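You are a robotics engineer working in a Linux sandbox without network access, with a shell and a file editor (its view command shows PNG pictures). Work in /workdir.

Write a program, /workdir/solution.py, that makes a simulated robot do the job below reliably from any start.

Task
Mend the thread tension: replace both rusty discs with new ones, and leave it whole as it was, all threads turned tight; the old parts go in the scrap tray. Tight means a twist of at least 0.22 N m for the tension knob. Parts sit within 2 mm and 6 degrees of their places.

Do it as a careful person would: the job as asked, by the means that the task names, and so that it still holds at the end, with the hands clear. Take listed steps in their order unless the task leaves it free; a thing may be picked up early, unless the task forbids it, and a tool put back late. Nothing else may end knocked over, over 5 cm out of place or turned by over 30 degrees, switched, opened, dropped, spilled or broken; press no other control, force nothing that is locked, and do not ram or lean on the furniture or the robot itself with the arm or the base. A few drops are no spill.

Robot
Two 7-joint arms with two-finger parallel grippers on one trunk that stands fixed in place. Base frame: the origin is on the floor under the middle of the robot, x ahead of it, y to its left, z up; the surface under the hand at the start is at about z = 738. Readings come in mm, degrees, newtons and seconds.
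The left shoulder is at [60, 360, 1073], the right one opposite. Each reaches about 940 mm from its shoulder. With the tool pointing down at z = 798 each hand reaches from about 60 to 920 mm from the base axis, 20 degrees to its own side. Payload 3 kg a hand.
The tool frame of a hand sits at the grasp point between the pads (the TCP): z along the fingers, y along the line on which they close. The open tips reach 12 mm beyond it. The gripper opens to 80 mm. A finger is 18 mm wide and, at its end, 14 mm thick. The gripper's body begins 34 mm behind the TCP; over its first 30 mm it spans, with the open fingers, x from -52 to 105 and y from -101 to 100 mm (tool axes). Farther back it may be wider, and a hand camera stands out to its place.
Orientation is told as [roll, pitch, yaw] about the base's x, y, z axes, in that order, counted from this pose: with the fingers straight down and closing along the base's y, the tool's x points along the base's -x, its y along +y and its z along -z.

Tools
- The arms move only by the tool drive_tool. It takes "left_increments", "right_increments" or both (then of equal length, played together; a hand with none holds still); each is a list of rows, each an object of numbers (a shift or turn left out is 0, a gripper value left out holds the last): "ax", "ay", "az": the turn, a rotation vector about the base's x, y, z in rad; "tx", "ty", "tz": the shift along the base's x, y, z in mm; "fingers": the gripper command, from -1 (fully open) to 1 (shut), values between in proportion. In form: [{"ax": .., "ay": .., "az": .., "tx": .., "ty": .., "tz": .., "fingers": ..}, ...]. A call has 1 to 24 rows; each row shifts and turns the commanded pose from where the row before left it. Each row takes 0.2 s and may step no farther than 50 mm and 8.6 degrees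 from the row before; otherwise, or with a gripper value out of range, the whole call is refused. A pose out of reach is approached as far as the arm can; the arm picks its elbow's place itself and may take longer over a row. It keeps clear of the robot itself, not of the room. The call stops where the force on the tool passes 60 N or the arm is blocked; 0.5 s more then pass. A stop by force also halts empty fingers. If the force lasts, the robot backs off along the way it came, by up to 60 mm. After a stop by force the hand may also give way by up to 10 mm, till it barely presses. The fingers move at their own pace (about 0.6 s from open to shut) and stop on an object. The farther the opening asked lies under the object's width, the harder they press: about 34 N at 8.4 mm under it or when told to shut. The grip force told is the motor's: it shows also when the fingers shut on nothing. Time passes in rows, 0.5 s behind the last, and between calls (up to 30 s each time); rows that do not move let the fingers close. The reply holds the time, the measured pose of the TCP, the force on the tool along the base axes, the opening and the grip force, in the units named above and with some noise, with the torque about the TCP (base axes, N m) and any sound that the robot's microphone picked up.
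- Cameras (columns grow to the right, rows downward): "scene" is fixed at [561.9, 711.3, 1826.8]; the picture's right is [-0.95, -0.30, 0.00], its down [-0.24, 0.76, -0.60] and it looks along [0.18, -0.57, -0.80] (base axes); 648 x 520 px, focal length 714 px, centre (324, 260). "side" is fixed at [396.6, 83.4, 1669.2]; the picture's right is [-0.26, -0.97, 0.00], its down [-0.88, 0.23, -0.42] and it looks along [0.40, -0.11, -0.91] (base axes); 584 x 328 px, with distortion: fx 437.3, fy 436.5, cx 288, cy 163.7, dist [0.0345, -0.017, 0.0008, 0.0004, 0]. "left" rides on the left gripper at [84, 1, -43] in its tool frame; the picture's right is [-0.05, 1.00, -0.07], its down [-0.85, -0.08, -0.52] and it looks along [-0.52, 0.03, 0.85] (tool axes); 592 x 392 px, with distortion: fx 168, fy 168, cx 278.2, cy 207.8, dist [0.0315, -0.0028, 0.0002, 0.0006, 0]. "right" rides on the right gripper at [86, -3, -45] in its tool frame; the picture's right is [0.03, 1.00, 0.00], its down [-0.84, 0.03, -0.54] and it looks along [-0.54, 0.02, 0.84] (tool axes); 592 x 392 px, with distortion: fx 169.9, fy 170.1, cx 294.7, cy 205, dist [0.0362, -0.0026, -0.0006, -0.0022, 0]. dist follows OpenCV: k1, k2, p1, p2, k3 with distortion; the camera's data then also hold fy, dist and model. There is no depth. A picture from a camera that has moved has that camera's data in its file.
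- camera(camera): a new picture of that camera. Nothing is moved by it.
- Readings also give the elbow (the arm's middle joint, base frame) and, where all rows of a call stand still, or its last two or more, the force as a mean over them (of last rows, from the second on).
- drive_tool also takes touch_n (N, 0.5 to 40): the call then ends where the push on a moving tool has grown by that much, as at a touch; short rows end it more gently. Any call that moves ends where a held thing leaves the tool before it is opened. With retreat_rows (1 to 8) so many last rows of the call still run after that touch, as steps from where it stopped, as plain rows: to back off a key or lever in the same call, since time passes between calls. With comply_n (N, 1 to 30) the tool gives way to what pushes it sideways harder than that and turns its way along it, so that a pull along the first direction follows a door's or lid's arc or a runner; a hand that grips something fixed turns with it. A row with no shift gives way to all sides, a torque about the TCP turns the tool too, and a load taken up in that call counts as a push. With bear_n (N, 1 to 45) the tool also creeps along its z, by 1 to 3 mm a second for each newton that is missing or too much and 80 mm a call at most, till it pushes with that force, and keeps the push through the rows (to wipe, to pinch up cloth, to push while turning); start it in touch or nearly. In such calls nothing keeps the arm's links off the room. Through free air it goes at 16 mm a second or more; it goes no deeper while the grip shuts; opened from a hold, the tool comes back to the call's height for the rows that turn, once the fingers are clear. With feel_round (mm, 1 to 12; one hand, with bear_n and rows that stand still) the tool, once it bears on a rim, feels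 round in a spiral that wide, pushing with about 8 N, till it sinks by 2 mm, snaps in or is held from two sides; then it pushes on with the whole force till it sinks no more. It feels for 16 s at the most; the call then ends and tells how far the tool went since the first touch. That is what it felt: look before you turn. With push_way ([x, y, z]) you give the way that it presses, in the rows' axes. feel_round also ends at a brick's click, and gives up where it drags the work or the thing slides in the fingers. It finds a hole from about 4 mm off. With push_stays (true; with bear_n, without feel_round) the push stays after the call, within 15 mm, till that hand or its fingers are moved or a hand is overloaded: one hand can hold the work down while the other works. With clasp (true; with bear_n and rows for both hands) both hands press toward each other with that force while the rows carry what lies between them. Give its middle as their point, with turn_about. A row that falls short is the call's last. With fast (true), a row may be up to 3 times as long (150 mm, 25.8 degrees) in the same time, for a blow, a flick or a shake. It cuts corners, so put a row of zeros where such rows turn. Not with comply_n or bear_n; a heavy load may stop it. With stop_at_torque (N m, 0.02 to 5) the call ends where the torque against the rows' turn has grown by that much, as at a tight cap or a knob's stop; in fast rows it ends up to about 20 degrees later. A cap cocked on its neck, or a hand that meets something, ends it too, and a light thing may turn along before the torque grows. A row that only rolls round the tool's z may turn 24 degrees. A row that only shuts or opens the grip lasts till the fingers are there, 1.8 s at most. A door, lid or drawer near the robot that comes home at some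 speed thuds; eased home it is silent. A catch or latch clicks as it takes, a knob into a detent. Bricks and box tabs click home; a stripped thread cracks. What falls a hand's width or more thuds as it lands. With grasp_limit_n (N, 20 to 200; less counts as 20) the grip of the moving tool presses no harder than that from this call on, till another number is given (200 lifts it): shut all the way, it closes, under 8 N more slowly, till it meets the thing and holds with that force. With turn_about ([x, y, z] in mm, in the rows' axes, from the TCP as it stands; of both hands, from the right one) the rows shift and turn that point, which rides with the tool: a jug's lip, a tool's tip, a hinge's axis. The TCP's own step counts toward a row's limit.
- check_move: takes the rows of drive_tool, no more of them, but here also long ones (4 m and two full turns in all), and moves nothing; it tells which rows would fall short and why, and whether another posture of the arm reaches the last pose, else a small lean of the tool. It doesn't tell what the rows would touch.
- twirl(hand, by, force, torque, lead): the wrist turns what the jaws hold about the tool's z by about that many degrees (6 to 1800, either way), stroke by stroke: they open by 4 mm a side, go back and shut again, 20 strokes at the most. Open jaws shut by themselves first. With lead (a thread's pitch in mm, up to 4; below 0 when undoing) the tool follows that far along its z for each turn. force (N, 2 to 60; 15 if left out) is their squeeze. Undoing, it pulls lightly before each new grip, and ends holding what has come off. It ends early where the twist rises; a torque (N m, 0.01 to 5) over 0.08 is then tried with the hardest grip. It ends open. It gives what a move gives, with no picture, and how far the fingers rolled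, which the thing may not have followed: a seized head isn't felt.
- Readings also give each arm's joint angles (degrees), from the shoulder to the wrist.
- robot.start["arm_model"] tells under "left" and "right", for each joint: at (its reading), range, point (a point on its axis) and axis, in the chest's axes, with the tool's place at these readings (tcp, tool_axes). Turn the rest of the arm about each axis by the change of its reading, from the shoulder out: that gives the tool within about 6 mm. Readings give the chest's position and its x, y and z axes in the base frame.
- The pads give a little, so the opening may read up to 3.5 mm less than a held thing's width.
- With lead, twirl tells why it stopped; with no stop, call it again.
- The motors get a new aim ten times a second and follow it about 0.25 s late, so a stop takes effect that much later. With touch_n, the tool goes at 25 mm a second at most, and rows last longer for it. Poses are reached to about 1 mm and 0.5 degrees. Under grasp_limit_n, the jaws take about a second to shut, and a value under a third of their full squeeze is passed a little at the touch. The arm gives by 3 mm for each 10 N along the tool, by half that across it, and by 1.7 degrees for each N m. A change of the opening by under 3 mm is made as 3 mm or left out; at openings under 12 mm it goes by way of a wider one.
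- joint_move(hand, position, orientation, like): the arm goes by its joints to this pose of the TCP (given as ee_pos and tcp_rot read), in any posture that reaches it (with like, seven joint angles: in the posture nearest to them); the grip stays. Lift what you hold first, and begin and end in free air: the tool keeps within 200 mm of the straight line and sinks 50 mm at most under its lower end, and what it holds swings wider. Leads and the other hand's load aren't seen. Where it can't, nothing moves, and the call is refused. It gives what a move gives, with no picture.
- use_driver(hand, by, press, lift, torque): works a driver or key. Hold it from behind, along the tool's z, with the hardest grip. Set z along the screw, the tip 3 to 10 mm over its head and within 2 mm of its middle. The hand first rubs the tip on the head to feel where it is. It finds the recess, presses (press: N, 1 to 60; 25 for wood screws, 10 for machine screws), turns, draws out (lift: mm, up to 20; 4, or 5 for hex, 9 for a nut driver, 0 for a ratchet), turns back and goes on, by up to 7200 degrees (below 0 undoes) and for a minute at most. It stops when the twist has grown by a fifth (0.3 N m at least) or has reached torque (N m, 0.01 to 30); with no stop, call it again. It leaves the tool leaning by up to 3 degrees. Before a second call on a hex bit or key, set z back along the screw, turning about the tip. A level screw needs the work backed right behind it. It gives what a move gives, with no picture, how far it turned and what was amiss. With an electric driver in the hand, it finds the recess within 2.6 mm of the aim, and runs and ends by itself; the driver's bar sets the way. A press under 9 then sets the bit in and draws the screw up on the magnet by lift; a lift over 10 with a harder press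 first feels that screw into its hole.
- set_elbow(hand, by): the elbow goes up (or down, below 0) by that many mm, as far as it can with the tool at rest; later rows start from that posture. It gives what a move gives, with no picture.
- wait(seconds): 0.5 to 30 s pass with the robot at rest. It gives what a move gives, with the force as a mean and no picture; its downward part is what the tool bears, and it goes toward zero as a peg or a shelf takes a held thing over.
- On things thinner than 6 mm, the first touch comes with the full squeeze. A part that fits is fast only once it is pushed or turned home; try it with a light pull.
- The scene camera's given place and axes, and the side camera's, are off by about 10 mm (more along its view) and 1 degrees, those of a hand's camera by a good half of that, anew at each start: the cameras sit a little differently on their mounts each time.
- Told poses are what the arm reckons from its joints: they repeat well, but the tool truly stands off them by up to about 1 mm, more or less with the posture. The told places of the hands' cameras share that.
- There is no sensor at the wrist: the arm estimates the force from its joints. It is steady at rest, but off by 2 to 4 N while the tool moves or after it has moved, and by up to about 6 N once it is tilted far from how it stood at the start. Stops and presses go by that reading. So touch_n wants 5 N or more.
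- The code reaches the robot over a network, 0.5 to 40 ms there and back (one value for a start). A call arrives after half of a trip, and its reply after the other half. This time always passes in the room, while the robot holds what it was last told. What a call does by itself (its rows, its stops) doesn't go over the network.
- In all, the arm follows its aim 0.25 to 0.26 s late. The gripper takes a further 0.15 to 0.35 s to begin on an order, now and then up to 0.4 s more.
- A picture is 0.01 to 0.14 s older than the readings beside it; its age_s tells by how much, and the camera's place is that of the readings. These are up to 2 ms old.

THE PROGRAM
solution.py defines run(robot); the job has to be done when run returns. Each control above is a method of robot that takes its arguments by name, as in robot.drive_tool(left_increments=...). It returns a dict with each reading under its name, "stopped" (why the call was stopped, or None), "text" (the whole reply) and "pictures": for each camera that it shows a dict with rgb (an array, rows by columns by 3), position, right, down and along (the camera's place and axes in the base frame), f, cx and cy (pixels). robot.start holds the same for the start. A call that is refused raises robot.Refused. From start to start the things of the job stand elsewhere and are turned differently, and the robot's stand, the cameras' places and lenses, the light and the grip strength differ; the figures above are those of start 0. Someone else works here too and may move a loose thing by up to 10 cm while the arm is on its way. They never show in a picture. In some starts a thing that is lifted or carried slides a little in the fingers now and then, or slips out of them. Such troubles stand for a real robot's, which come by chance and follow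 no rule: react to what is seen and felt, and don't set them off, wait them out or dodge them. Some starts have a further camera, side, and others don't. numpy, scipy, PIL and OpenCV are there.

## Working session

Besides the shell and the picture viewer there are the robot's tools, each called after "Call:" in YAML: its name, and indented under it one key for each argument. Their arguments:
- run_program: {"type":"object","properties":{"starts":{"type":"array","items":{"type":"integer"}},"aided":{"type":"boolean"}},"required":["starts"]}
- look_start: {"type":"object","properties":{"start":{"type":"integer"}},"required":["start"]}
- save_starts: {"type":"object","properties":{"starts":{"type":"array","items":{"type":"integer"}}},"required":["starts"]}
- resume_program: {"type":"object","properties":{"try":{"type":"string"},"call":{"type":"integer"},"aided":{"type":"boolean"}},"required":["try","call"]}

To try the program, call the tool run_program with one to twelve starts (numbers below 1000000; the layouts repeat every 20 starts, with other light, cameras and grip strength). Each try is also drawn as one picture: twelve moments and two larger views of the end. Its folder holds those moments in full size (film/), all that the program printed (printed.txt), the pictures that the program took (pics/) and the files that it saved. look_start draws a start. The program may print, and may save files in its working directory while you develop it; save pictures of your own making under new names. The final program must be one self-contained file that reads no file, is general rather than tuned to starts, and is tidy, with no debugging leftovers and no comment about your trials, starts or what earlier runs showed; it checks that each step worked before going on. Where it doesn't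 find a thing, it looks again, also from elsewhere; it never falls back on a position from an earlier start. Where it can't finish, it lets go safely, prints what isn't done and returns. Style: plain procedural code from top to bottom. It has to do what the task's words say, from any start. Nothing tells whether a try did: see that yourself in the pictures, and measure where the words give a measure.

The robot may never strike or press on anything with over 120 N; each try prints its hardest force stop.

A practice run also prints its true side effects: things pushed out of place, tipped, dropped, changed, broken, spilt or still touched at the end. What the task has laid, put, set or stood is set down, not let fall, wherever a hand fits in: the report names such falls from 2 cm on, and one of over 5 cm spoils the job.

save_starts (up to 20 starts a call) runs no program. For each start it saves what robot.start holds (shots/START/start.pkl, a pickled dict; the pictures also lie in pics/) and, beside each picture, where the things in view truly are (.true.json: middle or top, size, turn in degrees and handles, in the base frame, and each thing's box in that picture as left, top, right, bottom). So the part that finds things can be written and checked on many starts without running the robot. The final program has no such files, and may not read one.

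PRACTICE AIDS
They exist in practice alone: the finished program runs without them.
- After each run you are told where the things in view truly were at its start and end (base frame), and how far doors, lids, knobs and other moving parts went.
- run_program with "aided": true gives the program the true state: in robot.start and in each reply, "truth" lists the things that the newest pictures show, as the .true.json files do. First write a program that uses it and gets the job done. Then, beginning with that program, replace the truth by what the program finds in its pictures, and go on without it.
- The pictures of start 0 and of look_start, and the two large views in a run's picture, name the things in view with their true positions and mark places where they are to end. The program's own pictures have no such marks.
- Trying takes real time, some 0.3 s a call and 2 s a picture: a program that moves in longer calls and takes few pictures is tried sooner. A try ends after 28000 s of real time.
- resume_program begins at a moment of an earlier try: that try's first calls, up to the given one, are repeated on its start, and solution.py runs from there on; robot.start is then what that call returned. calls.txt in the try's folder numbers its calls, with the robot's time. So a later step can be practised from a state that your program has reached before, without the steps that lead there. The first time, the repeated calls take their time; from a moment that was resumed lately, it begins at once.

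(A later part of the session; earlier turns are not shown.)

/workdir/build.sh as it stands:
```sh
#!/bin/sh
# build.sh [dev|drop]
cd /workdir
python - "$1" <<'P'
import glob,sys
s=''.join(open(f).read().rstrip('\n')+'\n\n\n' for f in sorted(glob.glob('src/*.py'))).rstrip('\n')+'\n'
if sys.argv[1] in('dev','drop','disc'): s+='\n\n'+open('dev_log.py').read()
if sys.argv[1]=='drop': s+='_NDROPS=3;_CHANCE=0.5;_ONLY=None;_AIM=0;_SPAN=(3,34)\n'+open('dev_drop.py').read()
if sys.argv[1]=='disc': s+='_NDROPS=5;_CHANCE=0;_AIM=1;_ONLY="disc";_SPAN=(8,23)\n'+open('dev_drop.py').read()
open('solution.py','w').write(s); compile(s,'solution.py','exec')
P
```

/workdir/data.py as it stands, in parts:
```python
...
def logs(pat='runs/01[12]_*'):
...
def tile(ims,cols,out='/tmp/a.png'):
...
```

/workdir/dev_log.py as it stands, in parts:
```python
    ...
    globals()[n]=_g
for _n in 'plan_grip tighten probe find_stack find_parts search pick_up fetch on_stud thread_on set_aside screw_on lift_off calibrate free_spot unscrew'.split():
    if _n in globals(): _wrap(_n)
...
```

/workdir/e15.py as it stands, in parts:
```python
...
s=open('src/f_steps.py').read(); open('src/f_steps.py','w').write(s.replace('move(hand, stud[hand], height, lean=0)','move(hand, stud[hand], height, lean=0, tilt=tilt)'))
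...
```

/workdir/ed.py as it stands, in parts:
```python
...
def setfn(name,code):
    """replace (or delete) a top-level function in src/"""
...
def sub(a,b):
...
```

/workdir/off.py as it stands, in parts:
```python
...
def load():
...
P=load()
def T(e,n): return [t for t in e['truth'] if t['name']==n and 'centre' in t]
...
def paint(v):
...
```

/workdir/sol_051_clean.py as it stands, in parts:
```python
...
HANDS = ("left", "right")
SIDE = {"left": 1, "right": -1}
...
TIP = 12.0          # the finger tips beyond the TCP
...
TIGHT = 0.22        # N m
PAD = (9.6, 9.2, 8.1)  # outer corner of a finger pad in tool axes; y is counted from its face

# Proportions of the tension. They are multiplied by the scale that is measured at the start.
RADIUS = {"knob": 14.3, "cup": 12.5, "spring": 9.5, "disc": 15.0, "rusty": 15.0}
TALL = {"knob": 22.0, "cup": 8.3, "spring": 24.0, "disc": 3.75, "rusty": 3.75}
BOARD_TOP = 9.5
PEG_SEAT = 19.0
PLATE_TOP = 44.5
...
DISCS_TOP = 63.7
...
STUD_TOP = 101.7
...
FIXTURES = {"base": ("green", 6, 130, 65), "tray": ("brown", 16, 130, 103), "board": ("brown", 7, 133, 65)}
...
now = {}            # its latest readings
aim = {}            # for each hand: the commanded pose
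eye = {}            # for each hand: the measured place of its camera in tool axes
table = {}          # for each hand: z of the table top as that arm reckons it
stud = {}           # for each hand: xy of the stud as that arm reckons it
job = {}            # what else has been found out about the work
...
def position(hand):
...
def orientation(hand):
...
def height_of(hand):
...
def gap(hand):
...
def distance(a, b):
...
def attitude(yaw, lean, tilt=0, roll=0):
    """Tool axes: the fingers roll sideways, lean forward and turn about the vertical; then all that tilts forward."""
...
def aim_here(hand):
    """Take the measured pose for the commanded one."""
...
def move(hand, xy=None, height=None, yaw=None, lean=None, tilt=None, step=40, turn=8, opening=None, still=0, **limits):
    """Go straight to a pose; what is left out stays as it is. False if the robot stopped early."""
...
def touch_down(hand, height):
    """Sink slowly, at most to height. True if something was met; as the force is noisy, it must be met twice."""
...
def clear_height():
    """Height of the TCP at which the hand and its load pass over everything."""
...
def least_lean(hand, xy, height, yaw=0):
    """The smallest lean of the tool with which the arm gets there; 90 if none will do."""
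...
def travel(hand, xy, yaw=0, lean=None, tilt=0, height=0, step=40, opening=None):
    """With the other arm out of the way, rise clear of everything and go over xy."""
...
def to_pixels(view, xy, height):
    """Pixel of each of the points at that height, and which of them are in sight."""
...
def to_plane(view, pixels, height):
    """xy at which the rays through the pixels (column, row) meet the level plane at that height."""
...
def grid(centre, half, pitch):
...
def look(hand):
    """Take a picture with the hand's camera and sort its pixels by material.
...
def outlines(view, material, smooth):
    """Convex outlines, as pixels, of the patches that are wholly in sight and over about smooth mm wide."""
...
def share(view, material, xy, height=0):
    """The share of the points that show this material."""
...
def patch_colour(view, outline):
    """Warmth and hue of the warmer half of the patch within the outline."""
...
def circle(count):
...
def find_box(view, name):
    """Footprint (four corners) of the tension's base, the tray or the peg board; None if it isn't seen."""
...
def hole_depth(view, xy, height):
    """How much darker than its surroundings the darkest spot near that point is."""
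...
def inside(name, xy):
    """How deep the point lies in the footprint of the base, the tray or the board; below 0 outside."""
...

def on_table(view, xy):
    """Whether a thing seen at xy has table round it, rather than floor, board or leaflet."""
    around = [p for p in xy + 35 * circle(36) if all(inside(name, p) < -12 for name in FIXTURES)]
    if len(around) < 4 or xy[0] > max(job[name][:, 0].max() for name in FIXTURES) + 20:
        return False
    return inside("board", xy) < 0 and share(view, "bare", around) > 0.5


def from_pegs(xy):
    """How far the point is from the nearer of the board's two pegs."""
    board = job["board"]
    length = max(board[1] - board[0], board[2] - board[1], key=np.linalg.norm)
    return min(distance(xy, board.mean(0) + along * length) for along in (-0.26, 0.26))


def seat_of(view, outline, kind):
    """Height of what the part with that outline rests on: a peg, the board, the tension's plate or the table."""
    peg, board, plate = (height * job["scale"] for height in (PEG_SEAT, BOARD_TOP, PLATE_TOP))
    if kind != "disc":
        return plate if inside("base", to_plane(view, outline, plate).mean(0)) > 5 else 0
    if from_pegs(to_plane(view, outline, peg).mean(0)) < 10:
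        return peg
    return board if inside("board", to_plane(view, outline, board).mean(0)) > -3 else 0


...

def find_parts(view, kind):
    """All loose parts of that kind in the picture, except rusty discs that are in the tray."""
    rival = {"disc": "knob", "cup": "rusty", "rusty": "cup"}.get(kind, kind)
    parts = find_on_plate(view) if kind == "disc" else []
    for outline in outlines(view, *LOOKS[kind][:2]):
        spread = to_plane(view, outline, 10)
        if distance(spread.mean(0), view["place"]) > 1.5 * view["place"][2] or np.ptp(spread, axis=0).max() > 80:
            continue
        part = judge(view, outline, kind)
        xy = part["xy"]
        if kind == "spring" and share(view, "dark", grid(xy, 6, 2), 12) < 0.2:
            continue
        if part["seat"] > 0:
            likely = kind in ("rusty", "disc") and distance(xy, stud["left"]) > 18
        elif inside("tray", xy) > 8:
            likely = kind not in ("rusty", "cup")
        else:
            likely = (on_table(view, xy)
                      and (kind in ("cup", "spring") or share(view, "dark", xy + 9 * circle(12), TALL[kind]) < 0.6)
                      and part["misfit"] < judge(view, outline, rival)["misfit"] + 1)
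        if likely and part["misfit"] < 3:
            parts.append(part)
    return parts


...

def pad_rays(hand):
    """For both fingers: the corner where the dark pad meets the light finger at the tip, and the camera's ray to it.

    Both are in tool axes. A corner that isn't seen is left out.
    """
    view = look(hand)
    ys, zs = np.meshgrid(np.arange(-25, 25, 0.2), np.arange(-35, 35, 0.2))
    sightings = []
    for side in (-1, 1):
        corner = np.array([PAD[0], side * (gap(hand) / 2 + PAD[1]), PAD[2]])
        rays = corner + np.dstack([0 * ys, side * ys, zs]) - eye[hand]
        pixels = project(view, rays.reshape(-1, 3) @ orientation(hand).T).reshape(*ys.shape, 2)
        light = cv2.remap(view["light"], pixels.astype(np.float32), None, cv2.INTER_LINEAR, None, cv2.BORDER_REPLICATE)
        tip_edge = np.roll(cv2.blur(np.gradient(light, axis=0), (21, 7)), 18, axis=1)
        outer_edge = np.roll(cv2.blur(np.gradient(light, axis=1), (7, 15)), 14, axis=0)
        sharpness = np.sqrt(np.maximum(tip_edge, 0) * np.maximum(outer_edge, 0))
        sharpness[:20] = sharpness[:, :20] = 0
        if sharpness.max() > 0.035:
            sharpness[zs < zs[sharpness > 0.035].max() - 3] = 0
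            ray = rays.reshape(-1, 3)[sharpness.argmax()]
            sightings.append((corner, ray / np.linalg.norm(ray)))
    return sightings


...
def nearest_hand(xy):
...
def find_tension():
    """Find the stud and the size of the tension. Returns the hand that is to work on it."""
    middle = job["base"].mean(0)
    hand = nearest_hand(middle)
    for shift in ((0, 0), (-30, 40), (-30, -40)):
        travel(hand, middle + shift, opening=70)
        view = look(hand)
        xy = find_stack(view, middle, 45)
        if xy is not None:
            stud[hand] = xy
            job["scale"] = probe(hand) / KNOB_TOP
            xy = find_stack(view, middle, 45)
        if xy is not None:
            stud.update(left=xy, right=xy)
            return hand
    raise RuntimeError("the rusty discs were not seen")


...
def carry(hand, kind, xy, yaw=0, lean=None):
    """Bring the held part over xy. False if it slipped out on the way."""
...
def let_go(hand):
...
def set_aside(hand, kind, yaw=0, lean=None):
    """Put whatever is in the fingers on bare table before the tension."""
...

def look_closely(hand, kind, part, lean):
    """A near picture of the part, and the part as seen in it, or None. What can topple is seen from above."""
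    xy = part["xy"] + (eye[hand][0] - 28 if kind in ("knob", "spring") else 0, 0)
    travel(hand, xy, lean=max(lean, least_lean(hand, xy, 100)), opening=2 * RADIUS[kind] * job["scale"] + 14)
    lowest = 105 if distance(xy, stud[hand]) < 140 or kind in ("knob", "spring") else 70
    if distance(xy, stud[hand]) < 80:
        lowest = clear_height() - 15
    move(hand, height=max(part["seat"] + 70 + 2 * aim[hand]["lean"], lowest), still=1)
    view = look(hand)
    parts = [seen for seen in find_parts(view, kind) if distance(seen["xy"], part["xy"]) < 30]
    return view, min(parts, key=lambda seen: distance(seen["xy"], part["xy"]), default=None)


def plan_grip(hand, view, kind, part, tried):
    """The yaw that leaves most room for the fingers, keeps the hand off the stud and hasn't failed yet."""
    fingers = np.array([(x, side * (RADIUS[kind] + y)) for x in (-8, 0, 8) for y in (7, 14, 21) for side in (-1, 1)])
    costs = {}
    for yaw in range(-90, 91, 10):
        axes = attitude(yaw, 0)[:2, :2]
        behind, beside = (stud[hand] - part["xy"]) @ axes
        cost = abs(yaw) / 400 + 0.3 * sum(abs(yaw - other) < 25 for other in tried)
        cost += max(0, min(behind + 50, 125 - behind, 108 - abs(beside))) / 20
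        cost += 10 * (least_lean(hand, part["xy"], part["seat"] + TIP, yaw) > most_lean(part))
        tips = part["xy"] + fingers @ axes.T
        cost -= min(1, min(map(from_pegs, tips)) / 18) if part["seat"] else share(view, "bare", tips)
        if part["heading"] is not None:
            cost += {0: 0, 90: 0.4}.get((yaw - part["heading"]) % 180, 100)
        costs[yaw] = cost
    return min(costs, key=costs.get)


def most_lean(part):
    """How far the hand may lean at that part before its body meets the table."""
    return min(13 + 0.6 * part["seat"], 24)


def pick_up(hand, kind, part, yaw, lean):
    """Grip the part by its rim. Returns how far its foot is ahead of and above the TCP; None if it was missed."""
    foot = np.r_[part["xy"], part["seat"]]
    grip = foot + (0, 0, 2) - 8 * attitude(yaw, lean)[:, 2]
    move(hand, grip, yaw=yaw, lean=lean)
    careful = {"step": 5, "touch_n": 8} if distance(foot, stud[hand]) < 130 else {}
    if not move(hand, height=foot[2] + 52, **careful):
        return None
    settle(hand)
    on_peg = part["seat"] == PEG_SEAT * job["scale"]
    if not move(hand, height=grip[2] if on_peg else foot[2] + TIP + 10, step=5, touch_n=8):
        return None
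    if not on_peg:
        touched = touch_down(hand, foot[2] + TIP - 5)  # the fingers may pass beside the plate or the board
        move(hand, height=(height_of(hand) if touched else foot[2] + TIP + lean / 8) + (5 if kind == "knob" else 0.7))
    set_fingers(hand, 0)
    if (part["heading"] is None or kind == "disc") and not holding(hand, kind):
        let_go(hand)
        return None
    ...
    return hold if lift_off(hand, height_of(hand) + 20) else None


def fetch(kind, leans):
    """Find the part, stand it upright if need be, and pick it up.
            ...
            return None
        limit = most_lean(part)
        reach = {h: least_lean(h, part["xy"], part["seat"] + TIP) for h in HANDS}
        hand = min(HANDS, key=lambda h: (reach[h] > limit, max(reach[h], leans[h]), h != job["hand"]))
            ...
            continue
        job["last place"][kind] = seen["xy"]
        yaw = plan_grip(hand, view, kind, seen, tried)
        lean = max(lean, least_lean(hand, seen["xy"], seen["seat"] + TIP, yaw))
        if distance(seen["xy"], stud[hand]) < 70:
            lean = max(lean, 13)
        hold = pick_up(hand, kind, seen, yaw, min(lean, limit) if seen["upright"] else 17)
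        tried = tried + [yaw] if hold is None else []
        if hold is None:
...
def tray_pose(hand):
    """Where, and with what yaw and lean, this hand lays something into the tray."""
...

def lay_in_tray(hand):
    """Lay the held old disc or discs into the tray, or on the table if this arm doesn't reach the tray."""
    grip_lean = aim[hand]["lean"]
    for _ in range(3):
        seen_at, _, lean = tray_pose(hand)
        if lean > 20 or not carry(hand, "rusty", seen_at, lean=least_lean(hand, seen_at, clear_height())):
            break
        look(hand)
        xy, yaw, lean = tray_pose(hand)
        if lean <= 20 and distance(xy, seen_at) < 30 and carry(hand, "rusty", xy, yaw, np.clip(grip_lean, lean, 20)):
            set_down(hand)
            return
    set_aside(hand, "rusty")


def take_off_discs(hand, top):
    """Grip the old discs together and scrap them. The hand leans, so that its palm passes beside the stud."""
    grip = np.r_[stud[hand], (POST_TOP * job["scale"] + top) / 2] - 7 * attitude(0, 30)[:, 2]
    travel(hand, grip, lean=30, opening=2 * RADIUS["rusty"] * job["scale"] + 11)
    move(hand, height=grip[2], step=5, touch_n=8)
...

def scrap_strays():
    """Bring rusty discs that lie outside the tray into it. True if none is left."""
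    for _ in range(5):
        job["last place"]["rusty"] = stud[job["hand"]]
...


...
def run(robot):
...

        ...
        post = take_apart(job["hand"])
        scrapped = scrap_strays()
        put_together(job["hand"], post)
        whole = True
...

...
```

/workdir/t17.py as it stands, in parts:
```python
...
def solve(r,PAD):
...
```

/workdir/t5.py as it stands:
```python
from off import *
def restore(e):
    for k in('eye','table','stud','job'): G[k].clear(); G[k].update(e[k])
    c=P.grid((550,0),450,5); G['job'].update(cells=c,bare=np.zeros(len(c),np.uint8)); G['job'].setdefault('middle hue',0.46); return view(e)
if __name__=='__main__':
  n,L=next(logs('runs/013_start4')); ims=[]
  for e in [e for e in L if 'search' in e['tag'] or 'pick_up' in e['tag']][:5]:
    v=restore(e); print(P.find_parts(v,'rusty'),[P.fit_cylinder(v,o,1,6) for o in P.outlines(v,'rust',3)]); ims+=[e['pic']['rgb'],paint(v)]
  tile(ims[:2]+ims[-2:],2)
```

View /tmp/geo.png

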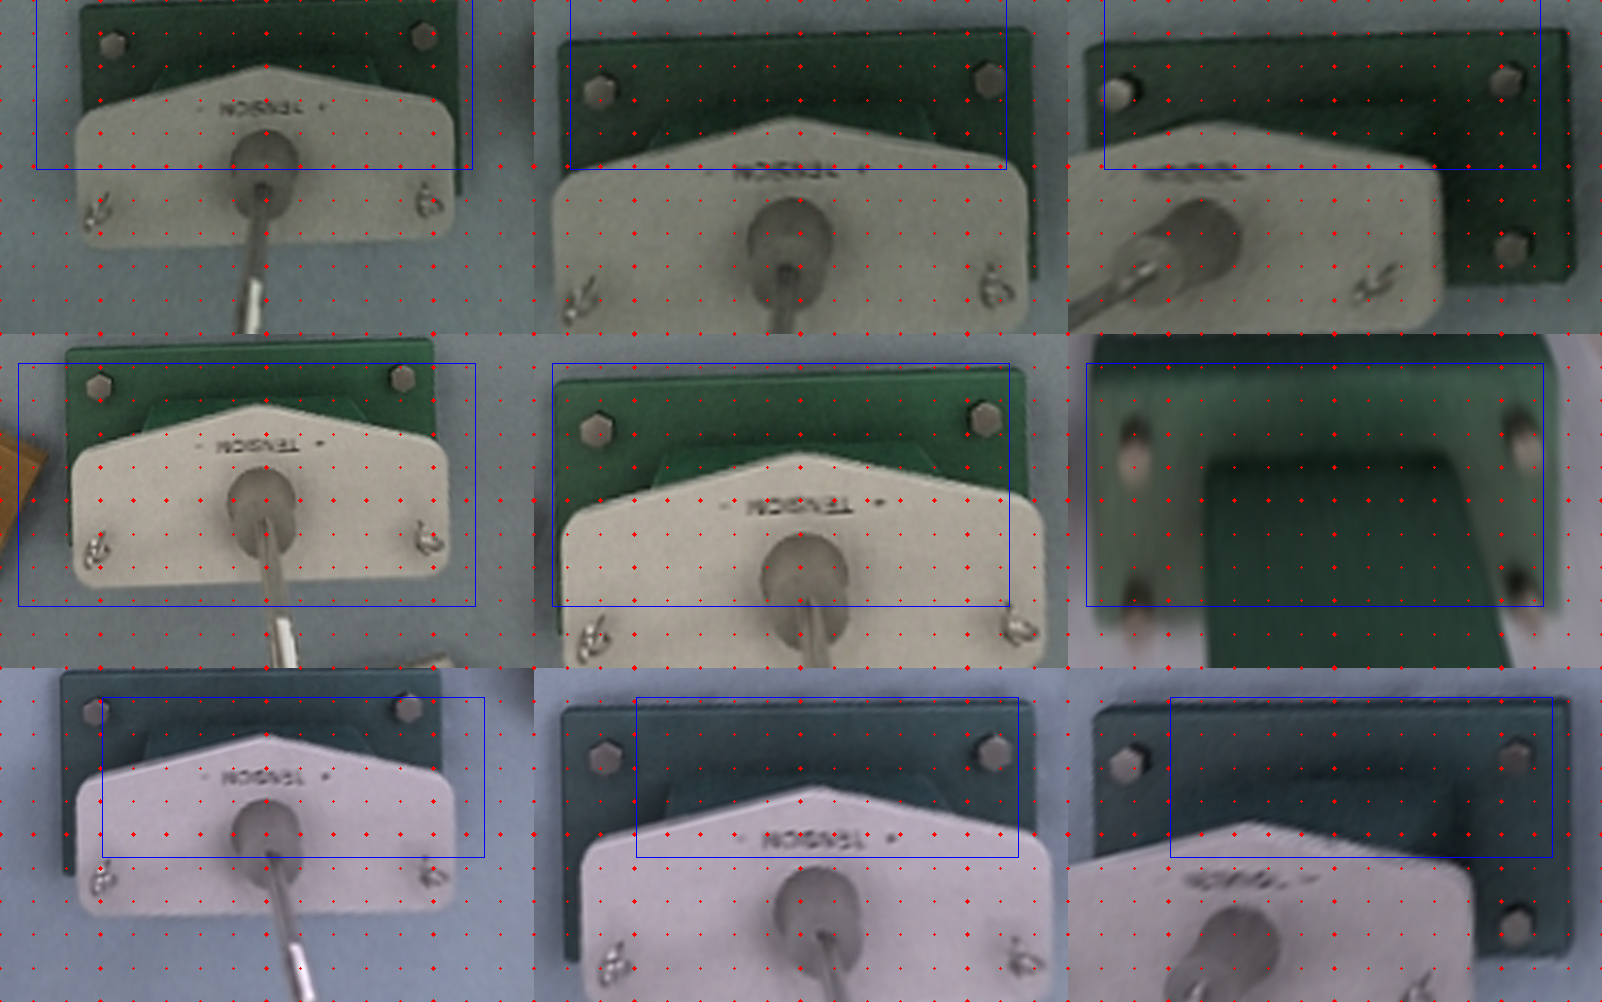

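```bash
cd /workdir && cat runs/051_start142/pics/296_right.json; cat > t35.py <<'P'
from t5 import *
import json
def entry(run,name,like):
    j=json.load(open(f'runs/{run}/pics/{name}.json')); h=name.split('_')[1]
    ref=[e for e in like if e['h']==h][-1]; P.now.update(ref['now']); R=P.orientation(h); p=P.position(h)
    ax0=np.array([ref['pic'][k] for k in('right','down','along')],float); inT=ax0@R; off=(np.array(ref['pic']['position'])-p)@R
    ax=np.array([j[k] for k in('right','down','along')],float); R1=np.linalg.solve(ax,inT); p1=np.array(j['position'])-R1@off
    pic=dict(j,rgb=cv2.imread(f'runs/{run}/pics/{name}.png')[...,::-1].copy(),position=np.array(j['position']))
    e=dict(like[-1],h=h,pic=pic,now={h+'_ee_pos':p1,h+'_tcp_rot':P.Rotation.from_matrix(R1@P.TOOL_DOWN).as_euler('xyz',degrees=True)},truth=[]); return e
if __name__=='__main__':
  n,L=next(logs('runs/052_start142')); ims=[]
  for name in ['296_right','311_left','264_right','234_right']:
    e=entry('051_start142',name,L); v=restore(e)
    pts=P.grid((719,41),5,2); print(name,v['place'],P.share(v,'green',pts,8),P.hole_depth(v,np.array([719,48.]),9),np.median(v['light'][tuple(P.to_pixels(v,pts,8)[0].T[::-1])]))
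    u,w=P.to_pixels(v,np.array([[719,48]]),8)[0][0]; u=min(u,531); w=max(w,60)
    for im in(e['pic']['rgb'],paint(v)): ims.append(cv2.resize(im[w-60:w+60,u-60:u+60],None,fx=3,fy=3,interpolation=0))
  tile(ims,4)
P
python t35.py
```

```text
{"position": [658.9, -142.5, 922.5], "right": [0.0023, 0.9998, 0.0206], "down": [0.8014, -0.0142, 0.5979], "along": [0.5981, 0.0151, -0.8013], "f": 196.3, "cx": 282.3, "cy": 197.5, "fy": 196.4, "dist": [-0.0241, 0.0127, 0.0003, 0.0003, 0], "model": "radial", "age_s": 0.034}296_right [ 658.8 -141.7  193.5] 0.0 0.7432334 -0.65899014
311_left [590.  -68.4 228.1] 0.0 0.58617616 -0.35733366
264_right [ 699.  -109.4  134.6] 0.0 1.0275857 -0.9494215
234_right [ 656.2 -142.4  194.4] 1.0 -0.089693666 -1.0837414
```

View /tmp/a.png

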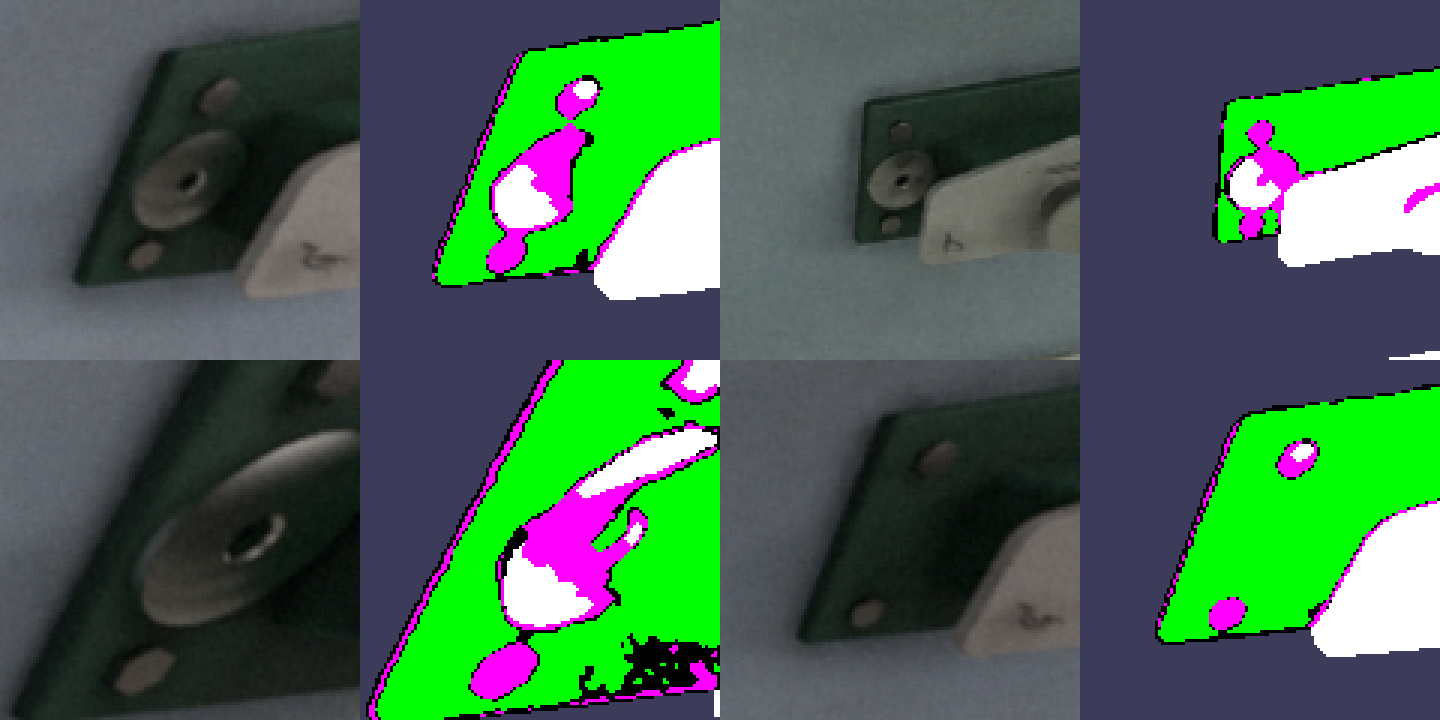

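```bash
cd /workdir && cat > e19.py <<'P'
from ed import *
sub('''PAD = (9.6, 9.2, 8.1)  # outer corner of a finger pad in tool axes; y is counted from its face
''','''PAD = (9.6, 9.2, 8.1)  # outer corner of a finger pad in tool axes; y is counted from its face
TRAY_FLOOR = 3.0

# Fingers, palm and camera as boxes in tool axes: least x, most x, half width in y, most z.
HAND_SHAPE = ((-9, 9, 37, 12), (-11, 11, 50, -12), (-20, 20, 102, -33), (-30, 30, 104, -70),
              (-54, 0, 17, -42), (0, 110, 4, -68), (72, 110, 12, -46))
''')
sub('BOARD_TOP = 9.5\n','BASE_HALF = (70.0, 37.0)\nPLATE_HALF = (56.0, 24.0)\nBASE_TOP = 6.0\nBOARD_TOP = 9.5\n')
setfn('on_table','''
def lengthwise(name):
    """The long side of the base, the tray or the board as a vector that points to the left."""
    side = max(np.diff(job[name], axis=0), key=np.linalg.norm)
    return side if side[1] > 0 else -side


def on_tension(points):
    """xy of points that are given from the stud, along and across the tension."""
    x, y = lengthwise("base") / np.linalg.norm(lengthwise("base"))
    return stud["left"] + job["scale"] * np.array(points) @ [[x, y], [y, -x]]


def on_table(view, xy):
    """Whether a thing seen at xy has table round it, rather than floor, board or leaflet."""
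    around = [p for p in xy + 35 * circle(36) if all(inside(name, p) < -12 for name in FIXTURES)]
    if len(around) < 4 or xy[0] > max(job[name][:, 0].max() for name in FIXTURES) + 45:
        return False
    return inside("board", xy) < 0 and inside("base", xy) < 6 and share(view, "bare", around) > 0.5
''')
setfn('from_pegs','''
def from_pegs(xy):
    """How far the point is from the nearer of the board's two pegs."""
    return min(distance(xy, job["board"].mean(0) + along * lengthwise("board")) for along in (-0.26, 0.26))
''')
sub('to_plane(view, outline, plate).mean(0)) > 5 else 0','to_plane(view, outline, plate).mean(0)) > 10 else 0')
sub('''def find_parts(view, kind):''','''def find_on_base(view):
    """Whatever lies half under the plate on the nearer end of the tension's base, where it hides the green."""
    xy = min(on_tension([(60, 0), (-60, 0)]), key=lambda end: distance(end, view["place"]))
    part = {"xy": xy, "seat": BASE_TOP, "misfit": 3}
    return [part] if share(view, "green", grid(xy, 5, 2), BASE_TOP + 2) < 0.4 else []


def find_parts(view, kind):''')
sub('''            stud.update(left=xy, right=xy)
''','''            stud.update(left=xy, right=xy)
            job["base"] = on_tension(np.array([(1, 1), (1, -1), (-1, -1), (-1, 1)]) * BASE_HALF).astype(np.float32)
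''')
setfn('search','''
def search(kind, doubtful):
    """Look for a loose part where it was last, then all over the table and behind the tension. None if it isn't seen.

    What is seen at the doubtful places counts only if there is nothing else.
    """
    last = job["last place"].get(kind, stud["left"] - (60, 0))
    x, y = stud["left"]
    poses = ((last - (30, 0), 0, 0), ((x - 120, y), 240, 0), ((x - 30, y + 170), 180, 0), ((400, 200), 240, 0),
             ((x - 30, y - 170), 180, 0), ((400, -200), 240, 0), ((x, y), 0, 0), ((x, y - 40), 0, 90),
             ((x, y + 40), 0, -90))
    seen = []
    for xy, height, yaw in poses:
        hand = min(HANDS, key=lambda h: (least_lean(h, xy, TIP), distance(position(h), xy)))
        travel(hand, xy, yaw, 0, least_lean(hand, xy, TIP), height, opening=60)
        view = look(hand)
        parts = find_parts(view, kind) + (find_on_base(view) if yaw else [])
        for part in sorted(parts, key=lambda part: part["misfit"] + distance(part["xy"], last) / 200):
            if all(distance(part["xy"], place) > 20 for place in doubtful):
                return part
        seen += parts
    return min(seen, key=lambda part: part["misfit"], default=None)


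def draw_out(xy):
    """With the finger tips, draw what lies at xy off the end of the tension's base onto the table."""
    outward = (xy - stud["left"]) / distance(xy, stud["left"])
    hand = nearest_hand(outward)
    travel(hand, xy + 30 * outward, np.degrees(np.arctan2(outward[1], outward[0])), lean=-38, opening=0)
    if move(hand, height=50, step=5, touch_n=8) and move(hand, xy, 31, step=5, touch_n=8) and touch_down(hand, 15):
        move(hand, xy + 45 * outward, step=3, bear_n=8, push_way=[0, 0, -1])
        aim_here(hand)
    move(hand, position(hand)[:2] + 25 * outward, height_of(hand) + 30, step=10)
''')
setfn('look_closely','''
def look_closely(hand, kind, part, lean):
    """A near picture of the part, and the part as seen in it, or None.

    What can topple is seen from above, and what the tension could hide from the side.
    """
    xy, yaw = part["xy"] + (eye[hand][0] - 28 if kind in ("knob", "spring") else 0, 0), 0
    beyond, beside = part["xy"] - stud[hand]
    if not part["seat"] and beyond > 0 and abs(beside) < 110:
        xy, yaw = stud[hand] + (10, beside), -90 if beside > 0 else 90
    travel(hand, xy, yaw, 0, max(lean, least_lean(hand, xy, 100)), opening=2 * RADIUS[kind] * job["scale"] + 14)
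    lowest = 105 if distance(xy, stud[hand]) < 140 or kind in ("knob", "spring") else 70
    if distance(xy, stud[hand]) < 80:
        lowest = clear_height() - 15
    move(hand, height=max(part["seat"] + 70 + 2 * aim[hand]["tilt"], lowest), still=1)
    view = look(hand)
    parts = [seen for seen in find_parts(view, kind) if distance(seen["xy"], part["xy"]) < 30]
    return view, min(parts, key=lambda seen: distance(seen["xy"], part["xy"]), default=None)


def grip_point(part, yaw, lean):
    """x, y and height of the TCP when the finger tips are at the foot of the part."""
    return np.r_[part["xy"], part["seat"] + 2] - 8 * attitude(yaw, lean)[:, 2]


def room_at_tension(part, yaw, lean):
    """How far the hand stays from the tension's plate and stud when it grips the part in that way."""
    plate = on_tension(grid((0, 0), 4, 1) / 4 * PLATE_HALF)
    points = [np.r_[xy, PLATE_TOP] for xy in plate if part["seat"] < PLATE_TOP * job["scale"]]
    points += [np.r_[xy, DISCS_TOP] for xy in on_tension(RADIUS["disc"] * circle(12))]
    points += [np.r_[xy, STUD_TOP] for xy in on_tension(5 * circle(6))]
    tcp = grip_point(part, yaw, lean) + (0, 0, 3)
    x, y, z = ((np.array(points) * (1, 1, job["scale"]) - tcp) @ attitude(yaw, lean)).T
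    return min(np.max([low - x, x - high, abs(y) - half, z - end], axis=0).min() for low, high, half, end in HAND_SHAPE)
''')
setfn('plan_grip','''
def plan_grip(hand, view, kind, part, least, tried):
    """The yaw and lean that leave most room for the fingers, keep the hand off the tension and haven't failed yet."""
    fingers = np.array([(x, side * (RADIUS[kind] + y)) for x in (-8, 0, 8) for y in (7, 14, 21) for side in (-1, 1)])
    costs = {}
    for yaw in range(-90, 91, 10):
        needed = least_lean(hand, part["xy"], part["seat"] + TIP, yaw)
        cost = abs(yaw) / 400 + 0.3 * sum(abs(yaw - other) < 25 for other in tried) + 10 * (needed > most_lean(part))
        tips = part["xy"] + fingers @ attitude(yaw, 0)[:2, :2].T
        cost -= min(1, min(map(from_pegs, tips)) / 18) if part["seat"] else share(view, "bare", tips)
        if part["heading"] is not None:
            cost += {0: 0, 90: 0.4}.get((yaw - part["heading"]) % 180, 100)
        for more in (0, 7, 14):
            lean = min(max(least, needed) + more, most_lean(part)) if part["upright"] else 17
            costs[yaw, lean] = cost + lean / 100 + max(0, 6 - room_at_tension(part, yaw, lean)) / 4
    return min(costs, key=costs.get)
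''')
sub('''    grip = foot + (0, 0, 2) - 8 * attitude(yaw, lean)[:, 2]
    move(hand, grip, yaw=yaw, lean=lean)
''','''    grip = grip_point(part, yaw, lean)
    move(hand, grip, yaw=yaw, lean=lean, tilt=0)
''')
sub('''        limit = most_lean(part)
''','''        job["last place"][kind] = part["xy"]
        if part["seat"] == BASE_TOP:
            draw_out(part["xy"])
            continue
        limit = most_lean(part)
''')
sub('''        job["last place"][kind] = seen["xy"]
        yaw = plan_grip(hand, view, kind, seen, tried)
        lean = max(lean, least_lean(hand, seen["xy"], seen["seat"] + TIP, yaw))
        if distance(seen["xy"], stud[hand]) < 70:
            lean = max(lean, 13)
        hold = pick_up(hand, kind, seen, yaw, min(lean, limit) if seen["upright"] else 17)
''','''        job["last place"][kind] = seen["xy"]
        yaw, lean = plan_grip(hand, view, kind, seen, lean, tried)
        hold = pick_up(hand, kind, seen, yaw, lean)
''')
sub('''        job["last place"][kind] = part["xy"]
        if part["seat"] == BASE_TOP:''','''        if part["seat"] == BASE_TOP:''')
setfn('lay_in_tray','''
def lay_in_tray(hand):
    """Lay the held old disc or discs into the tray, coming in low; or on the table if this arm doesn't reach it."""
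    grip_lean = aim[hand]["lean"]
    for _ in range(3):
        seen_at, _, lean = tray_pose(hand)
        if lean > 20 or not carry(hand, "rusty", seen_at - (95, 0), lean=10):
            break
        look(hand)
        xy, yaw, lean = tray_pose(hand)
        if lean <= 20 and distance(xy, seen_at) < 30:
            lowered = move(hand, height=50, yaw=yaw, lean=np.clip(grip_lean, lean, 20), step=20)
            if not (lowered and gap(hand) > 12 and move(hand, xy, step=20)):
                break
            touch_down(hand, 0)
            let_go(hand)
            return
    set_aside(hand, "rusty")
''')
setfn('scrap_strays','''
def both_in_tray():
    """Whether two rusty discs lie in the tray: seen side by side, or felt to lie one on the other."""
    hand = min(HANDS, key=lambda h: least_lean(h, job["tray"].mean(0), TIP) - SIDE[h] * job["tray"].mean(0)[1])
    travel(hand, job["tray"].mean(0), opening=13)
    view = look(hand)
    patches = [to_plane(view, outline, 8) for outline in outlines(view, "rust", 14)]
    patches = [patch for patch in patches if inside("tray", patch.mean(0)) > 8]
    if not patches:
        return False
    xy, radius = cv2.minEnclosingCircle(np.vstack(patches).astype(np.float32))
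    if radius > 1.4 * RADIUS["rusty"] * job["scale"]:
        return True
    travel(hand, xy)
    move(hand, height=45, step=20)
    touch_down(hand, TIP)
    top = height_of(hand) - TIP - aim[hand]["lean"] / 8
    return top > TRAY_FLOOR + 1.5 * TALL["rusty"] * job["scale"]


def scrap_strays():
    """Bring rusty discs that lie outside the tray into it, as far as they can be found and picked up."""
    for _ in range(5):
        job["last place"]["rusty"] = stud[job["hand"]]
        try:
            held = fetch("rusty", {hand: tray_pose(hand)[2] - 7 for hand in HANDS})
        except RuntimeError:
            return
        if held is None:
            return
        lay_in_tray(held[0])
''')
sub('''        scrapped = scrap_strays()
''','''        scrap_strays()
        scrapped = both_in_tray()
''')
P
python e19.py; sed -i "s/for _n in 'plan_grip /for _n in 'both_in_tray draw_out find_on_base plan_grip /" dev_log.py; ./build.sh dev && grep -h "p_tray" runs/04[89]*/trace.txt | head -0
python - <<'P'
# tray position relative to the stud in all layouts
import glob,pickle,numpy as np,re
seen={}
for d in sorted(glob.glob('/workdir/runs/0[2-5]*/log.pkl'),reverse=True):
    k=int(re.search(r'start(\d+)',d)[1])%20
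    if k in seen: continue
    L=pickle.load(open(d,'rb'))
    if L and L[-1]['stud'] and 'tray' in L[-1]['job']:
        e=L[-1]; s=e['stud']['left']; seen[k]=(s.round(),(e['job']['tray'].mean(0)-s).round(),(e['job']['board'].mean(0)-s).round())
for k in sorted(seen): print(k,*seen[k])
P
```

```text
0 [770.  15.] [ -7. 185.] [  15. -228.]
1 [783.  12.] [-76. 182.] [  55. -247.]
2 [713. 101.] [-32. 177.] [  66. -247.]
3 [728.  58.] [-142.  143.] [  -7. -246.]
4 [786. -96.] [-19. 204.] [  -1. -180.]
5 [ 668. -106.] [-33. 182.] [ -30. -196.]
6 [725.  13.] [ 39. 252.] [-148. -216.]
7 [ 742. -100.] [-116. -153.] [-30. 285.]
8 [721.  27.] [ 21. 254.] [  71. -182.]
9 [715. 165.] [-114.  160.] [ -74. -142.]
10 [748.  56.] [-93. 185.] [  76. -203.]
11 [783. 102.] [-130.  251.] [  -1. -250.]
12 [660. -78.] [-44. 192.] [ -61. -232.]
13 [767. -57.] [-115.  236.] [  -3. -143.]
14 [616.  23.] [-134.  205.] [ -44. -293.]
15 [637. -72.] [-83. 263.] [  91. -198.]
16 [756.   4.] [-10. 221.] [-108. -162.]
17 [672. -32.] [ 83. 203.] [ -17. -165.]
18 [674. -66.] [-36. 214.] [ -74. -194.]
19 [ 775. -122.] [-25. 252.] [-116. -212.]
```

```bash
cd /workdir && cat > t36.py <<'P'
from t5 import *
import multiprocessing as mp,re
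cv2.setNumThreads(1)
def f(d):
    n,L=next(logs(d)); o=[]
    L=[e for e in L if e['stud'] and 'tray' in e['job'] and 'board' in e['job'] and 'left' in e['stud'] and 'right' in e['stud']]
    if not L: return o
    ref={k:np.median([e['job'][k].mean(0) for e in L],axis=0) for k in('tray','board')}
    for i,e in enumerate(L[:24]):
        v=restore(e); P.job['base']=P.on_tension(np.array([(1,1),(1,-1),(-1,-1),(-1,1)])*P.BASE_HALF).astype(np.float32)
        for k in ref:
            b=P.find_box(v,k)
            if b is not None: o.append(('box',k,P.distance(b.mean(0),v['place'])/v['place'][2],P.distance(b.mean(0),ref[k]),n,i))
        lim=P.stud['left'][0]+30
        for kind in P.LOOKS:
            for p in P.find_parts(v,kind):
                if p['xy'][0]>lim and not p['seat']: o.append(('far',kind,(p['xy']-P.stud['left']).round(),round(p['misfit'],1),n,i))
        if e['tag'].startswith('search') and P.distance(v['place'],ref['tray'])<v['place'][2]*.7:
            pat=[P.to_plane(v,x,8) for x in P.outlines(v,'rust',14)]; pat=[x for x in pat if P.inside('tray',x.mean(0))>8]
            o.append(('tray',len(pat),round(cv2.minEnclosingCircle(np.vstack(pat).astype(np.float32))[1]/15/P.job['scale'],2) if pat else 0,n,i))
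    return o
if __name__=='__main__':
    with mp.Pool(2) as p: R=sum(p.map(f,sorted(x[:-8] for x in glob.glob('runs/033*/log.pkl')+glob.glob('runs/02[369]*/log.pkl'))),[])
    pickle.dump(R,open('/tmp/R36.pkl','wb'))
    for k in('tray','board'):
        for lo,hi in((0,1),(1,1.3),(1.3,1.6),(1.6,2),(2,9)):
            E=[r[3] for r in R if r[0]=='box' and r[1]==k and lo<=r[2]<hi]; print(k,lo,hi,len(E),np.percentile(E,[50,95,100]),sum(e>25 for e in E))
    print([r[1:] for r in R if r[0]=='far'])
    Tr=[r[1:] for r in R if r[0]=='tray']; print(len(Tr),[t for t in Tr if t[0]!=1 or not .9<t[1]<1.2])
P
time python t36.py
```

```text
tray 0 1 129 [  1.5   6.8 408.1] 4
tray 1 1.3 34 [ 3.1  6.2 10.3] 0
tray 1.3 1.6 10 [2.8 6.2 7.9] 0
tray 1.6 2 1 [7.2 7.2 7.2] 0
tray 2 9 1 [22.6 22.6 22.6] 0
board 0 1 267 [ 1.8 11.1 21.5] 0
board 1 1.3 50 [ 3.5 18.8 26. ] 1
board 1.3 1.6 35 [ 3.7 10.9 11.4] 0
board 1.6 2 15 [ 5.9 21.4 25.1] 1
board 2 9 3 [ 5.7 20.3 21.9] 0
[('disc', array([  98., -234.]), np.float32(2.5), '026_start82', 5)]
51 [(0, 0, '023_start74', 6), (0, 0, '029_start94', 6)]
real	1m19.684s
user	2m22.297s
sys	0m4.491s
```

```bash
cd /workdir && cat > t37.py <<'P'
from t5 import *
R=pickle.load(open('/tmp/R36.pkl','rb'))
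X=[r[-2:] for r in R if r[0]=='box' and r[1]=='tray' and r[3]>25]+[('026_start82',5),('023_start74',6)]
ims=[]
for n,i in X:
    _,L=next(logs('runs/'+n)); L=[e for e in L if e['stud'] and 'tray' in e['job'] and 'board' in e['job'] and 'left' in e['stud'] and 'right' in e['stud']]
    e=L[i]; v=restore(e); b=P.find_box(v,'tray'); im=e['pic']['rgb'].copy()
    if b is not None: cv2.polylines(im,[P.to_pixels(v,b,16)[0].astype(np.int32)],True,(255,0,0))
    print(n,i,e['tag'],None if b is None else b.mean(0),e['job']['tray'].mean(0),[np.round(P.patch_colour(v,o),2).tolist() for o in P.outlines(v,'brown',4.5) if cv2.contourArea(o)>1000])
    ims.append(lab(im,n))
tile(ims,3)
P
python t37.py
```

```text
033_start103 10 search<fetch<fit [ 718.  -190.1] [590.7 205.1] [[0.9399999976158142, 0.3199999928474426]]
033_start103 11 look_closely<fetch<fit [ 716.3 -188.5] [ 718.  -190.1] [[0.9399999976158142, 0.3199999928474426]]
033_start103 12 search<fetch<fit [ 718.1 -190.9] [ 716.3 -188.5] [[0.949999988079071, 0.3199999928474426]]
033_start103 13 look_closely<fetch<fit [ 718.2 -192. ] [ 718.1 -190.9] [[0.9399999976158142, 0.3199999928474426]]
026_start82 5 search<fetch<scrap_strays [687. 281.] [684.8 283.9] [[0.7099999785423279, 0.4300000071525574], [1.2300000190734863, 0.25999999046325684]]
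023_start74 6 search<fetch<scrap_strays None [478.9 231.1] []
```

View /tmp/a.png

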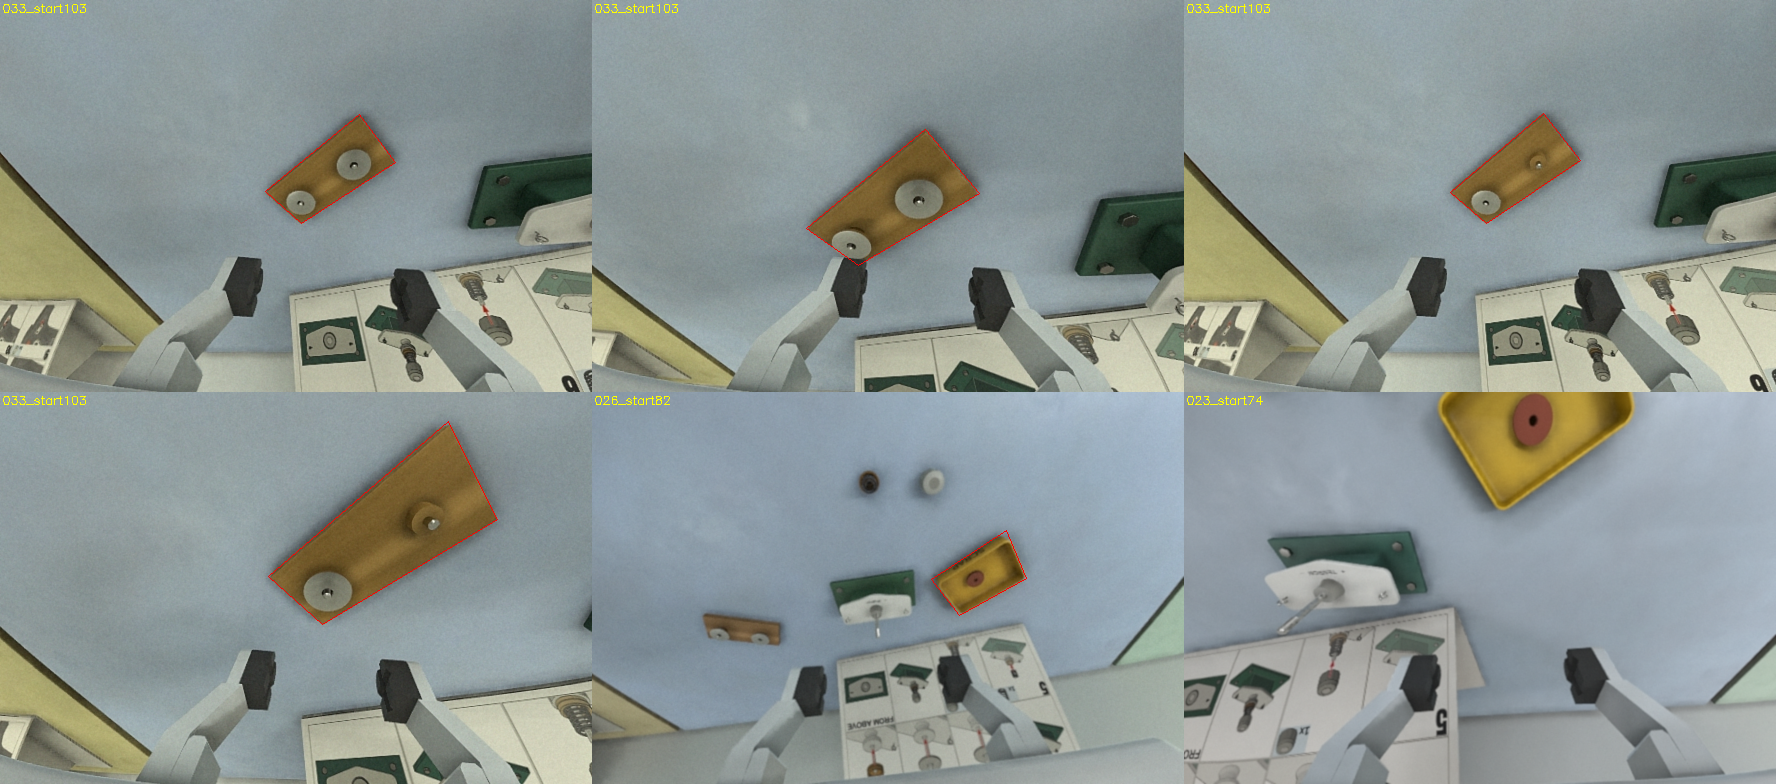

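```bash
cd /workdir && cat > t38.py <<'P'
from t5 import *
import multiprocessing as mp,re
cv2.setNumThreads(1)
def f(d):
    n,L=next(logs(d)); o=[]
    M=[e for e in L if e['stud'] and 'tray' in e['job'] and 'board' in e['job']]
    if not M or np.shape(M[0]['job']['tray'])!=(4,2): return o
    ref={k:np.median([e['job'][k].mean(0) for e in M[:9]],axis=0) for k in('tray','board')}
    for i,e in enumerate(L[:28]):
        if 'pad_rays' in e['tag']: continue
        v=restore(e)
        for x in P.outlines(v,'brown',4.5):
            box=cv2.minAreaRect(P.to_plane(v,x,12).astype(np.float32))
            if max(box[1])<75: continue
            k=next((k for k in ref if P.distance(box[0],ref[k])<45),'other')
            ok=P.share(v,'brown',P.grid(box[0],25,5),12)>.15 and P.share(v,'bare',box[0]+92*P.circle(36))>.3
            if ok: o.append((k,*P.patch_colour(v,x),max(box[1]),min(box[1]),P.distance(box[0],v['place'])/v['place'][2],e['tag'].startswith('survey'),n,i))
    return o
if __name__=='__main__':
    D={re.search(r'start(\d+)',x)[1]:x[:-8] for x in sorted(glob.glob('runs/0[2-5]*/log.pkl'))}
    with mp.Pool(2) as p: R=sum(p.map(f,list(D.values()),1),[])
    pickle.dump(R,open('/tmp/R38.pkl','wb')); print(len(D),len(R))
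P
time python t38.py; python - <<'P'
import pickle,numpy as np,cv2
R=pickle.load(open('/tmp/R38.pkl','rb'))
im=np.full((600,1200,3),255,np.uint8); C=dict(tray=(0,160,220),board=(200,0,0),other=(0,0,0))
for k,w,h,l,s,a,sv,n,i in R:
    cv2.circle(im,(int(s/l*550),int(300-(h-.14-.2*w)*900)),3 if sv else 1,C[k],1)
    cv2.circle(im,(600+int(w*280),int(550-h*800)),3 if sv else 1,C[k],1)
cv2.line(im,(0,300),(600,300),(0,0,0))
for x in np.arange(0,1.01,.1): cv2.putText(im,'%.1f'%x,(int(x*550),595),0,.4,(0,0,0)); cv2.line(im,(int(x*550),295),(int(x*550),305),(0,0,0))
cv2.imwrite('/tmp/a.png',im)
for k in C:
    A=np.array([r[1:6] for r in R if r[0]==k])
    if len(A): print(k,len(A),'colour',np.percentile(A[:,1]-.14-.2*A[:,0],[0,1,50,99,100]).round(2),'ratio',np.percentile(A[:,3]/A[:,2],[0,1,50,99,100]).round(2),'len',np.percentile(A[:,2],[0,1,50,99,100]).round())
P
```

```text
102 1849
tray 631 colour [-0.39 -0.36 -0.22 -0.1  -0.05] ratio [0.62 0.66 0.8  0.93 0.95] len [123. 126. 137. 159. 166.]
board 1194 colour [-0.01  0.02  0.13  0.26  0.35] ratio [0.32 0.43 0.48 0.51 0.56] len [103. 113. 126. 142. 152.]
other 24 colour [0.13 0.13 0.19 0.45 0.48] ratio [0.02 0.02 0.24 0.49 0.49] len [ 75.  76. 130. 510. 616.]
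real	1m34.090s
user	2m53.996s
sys	0m10.590s
```

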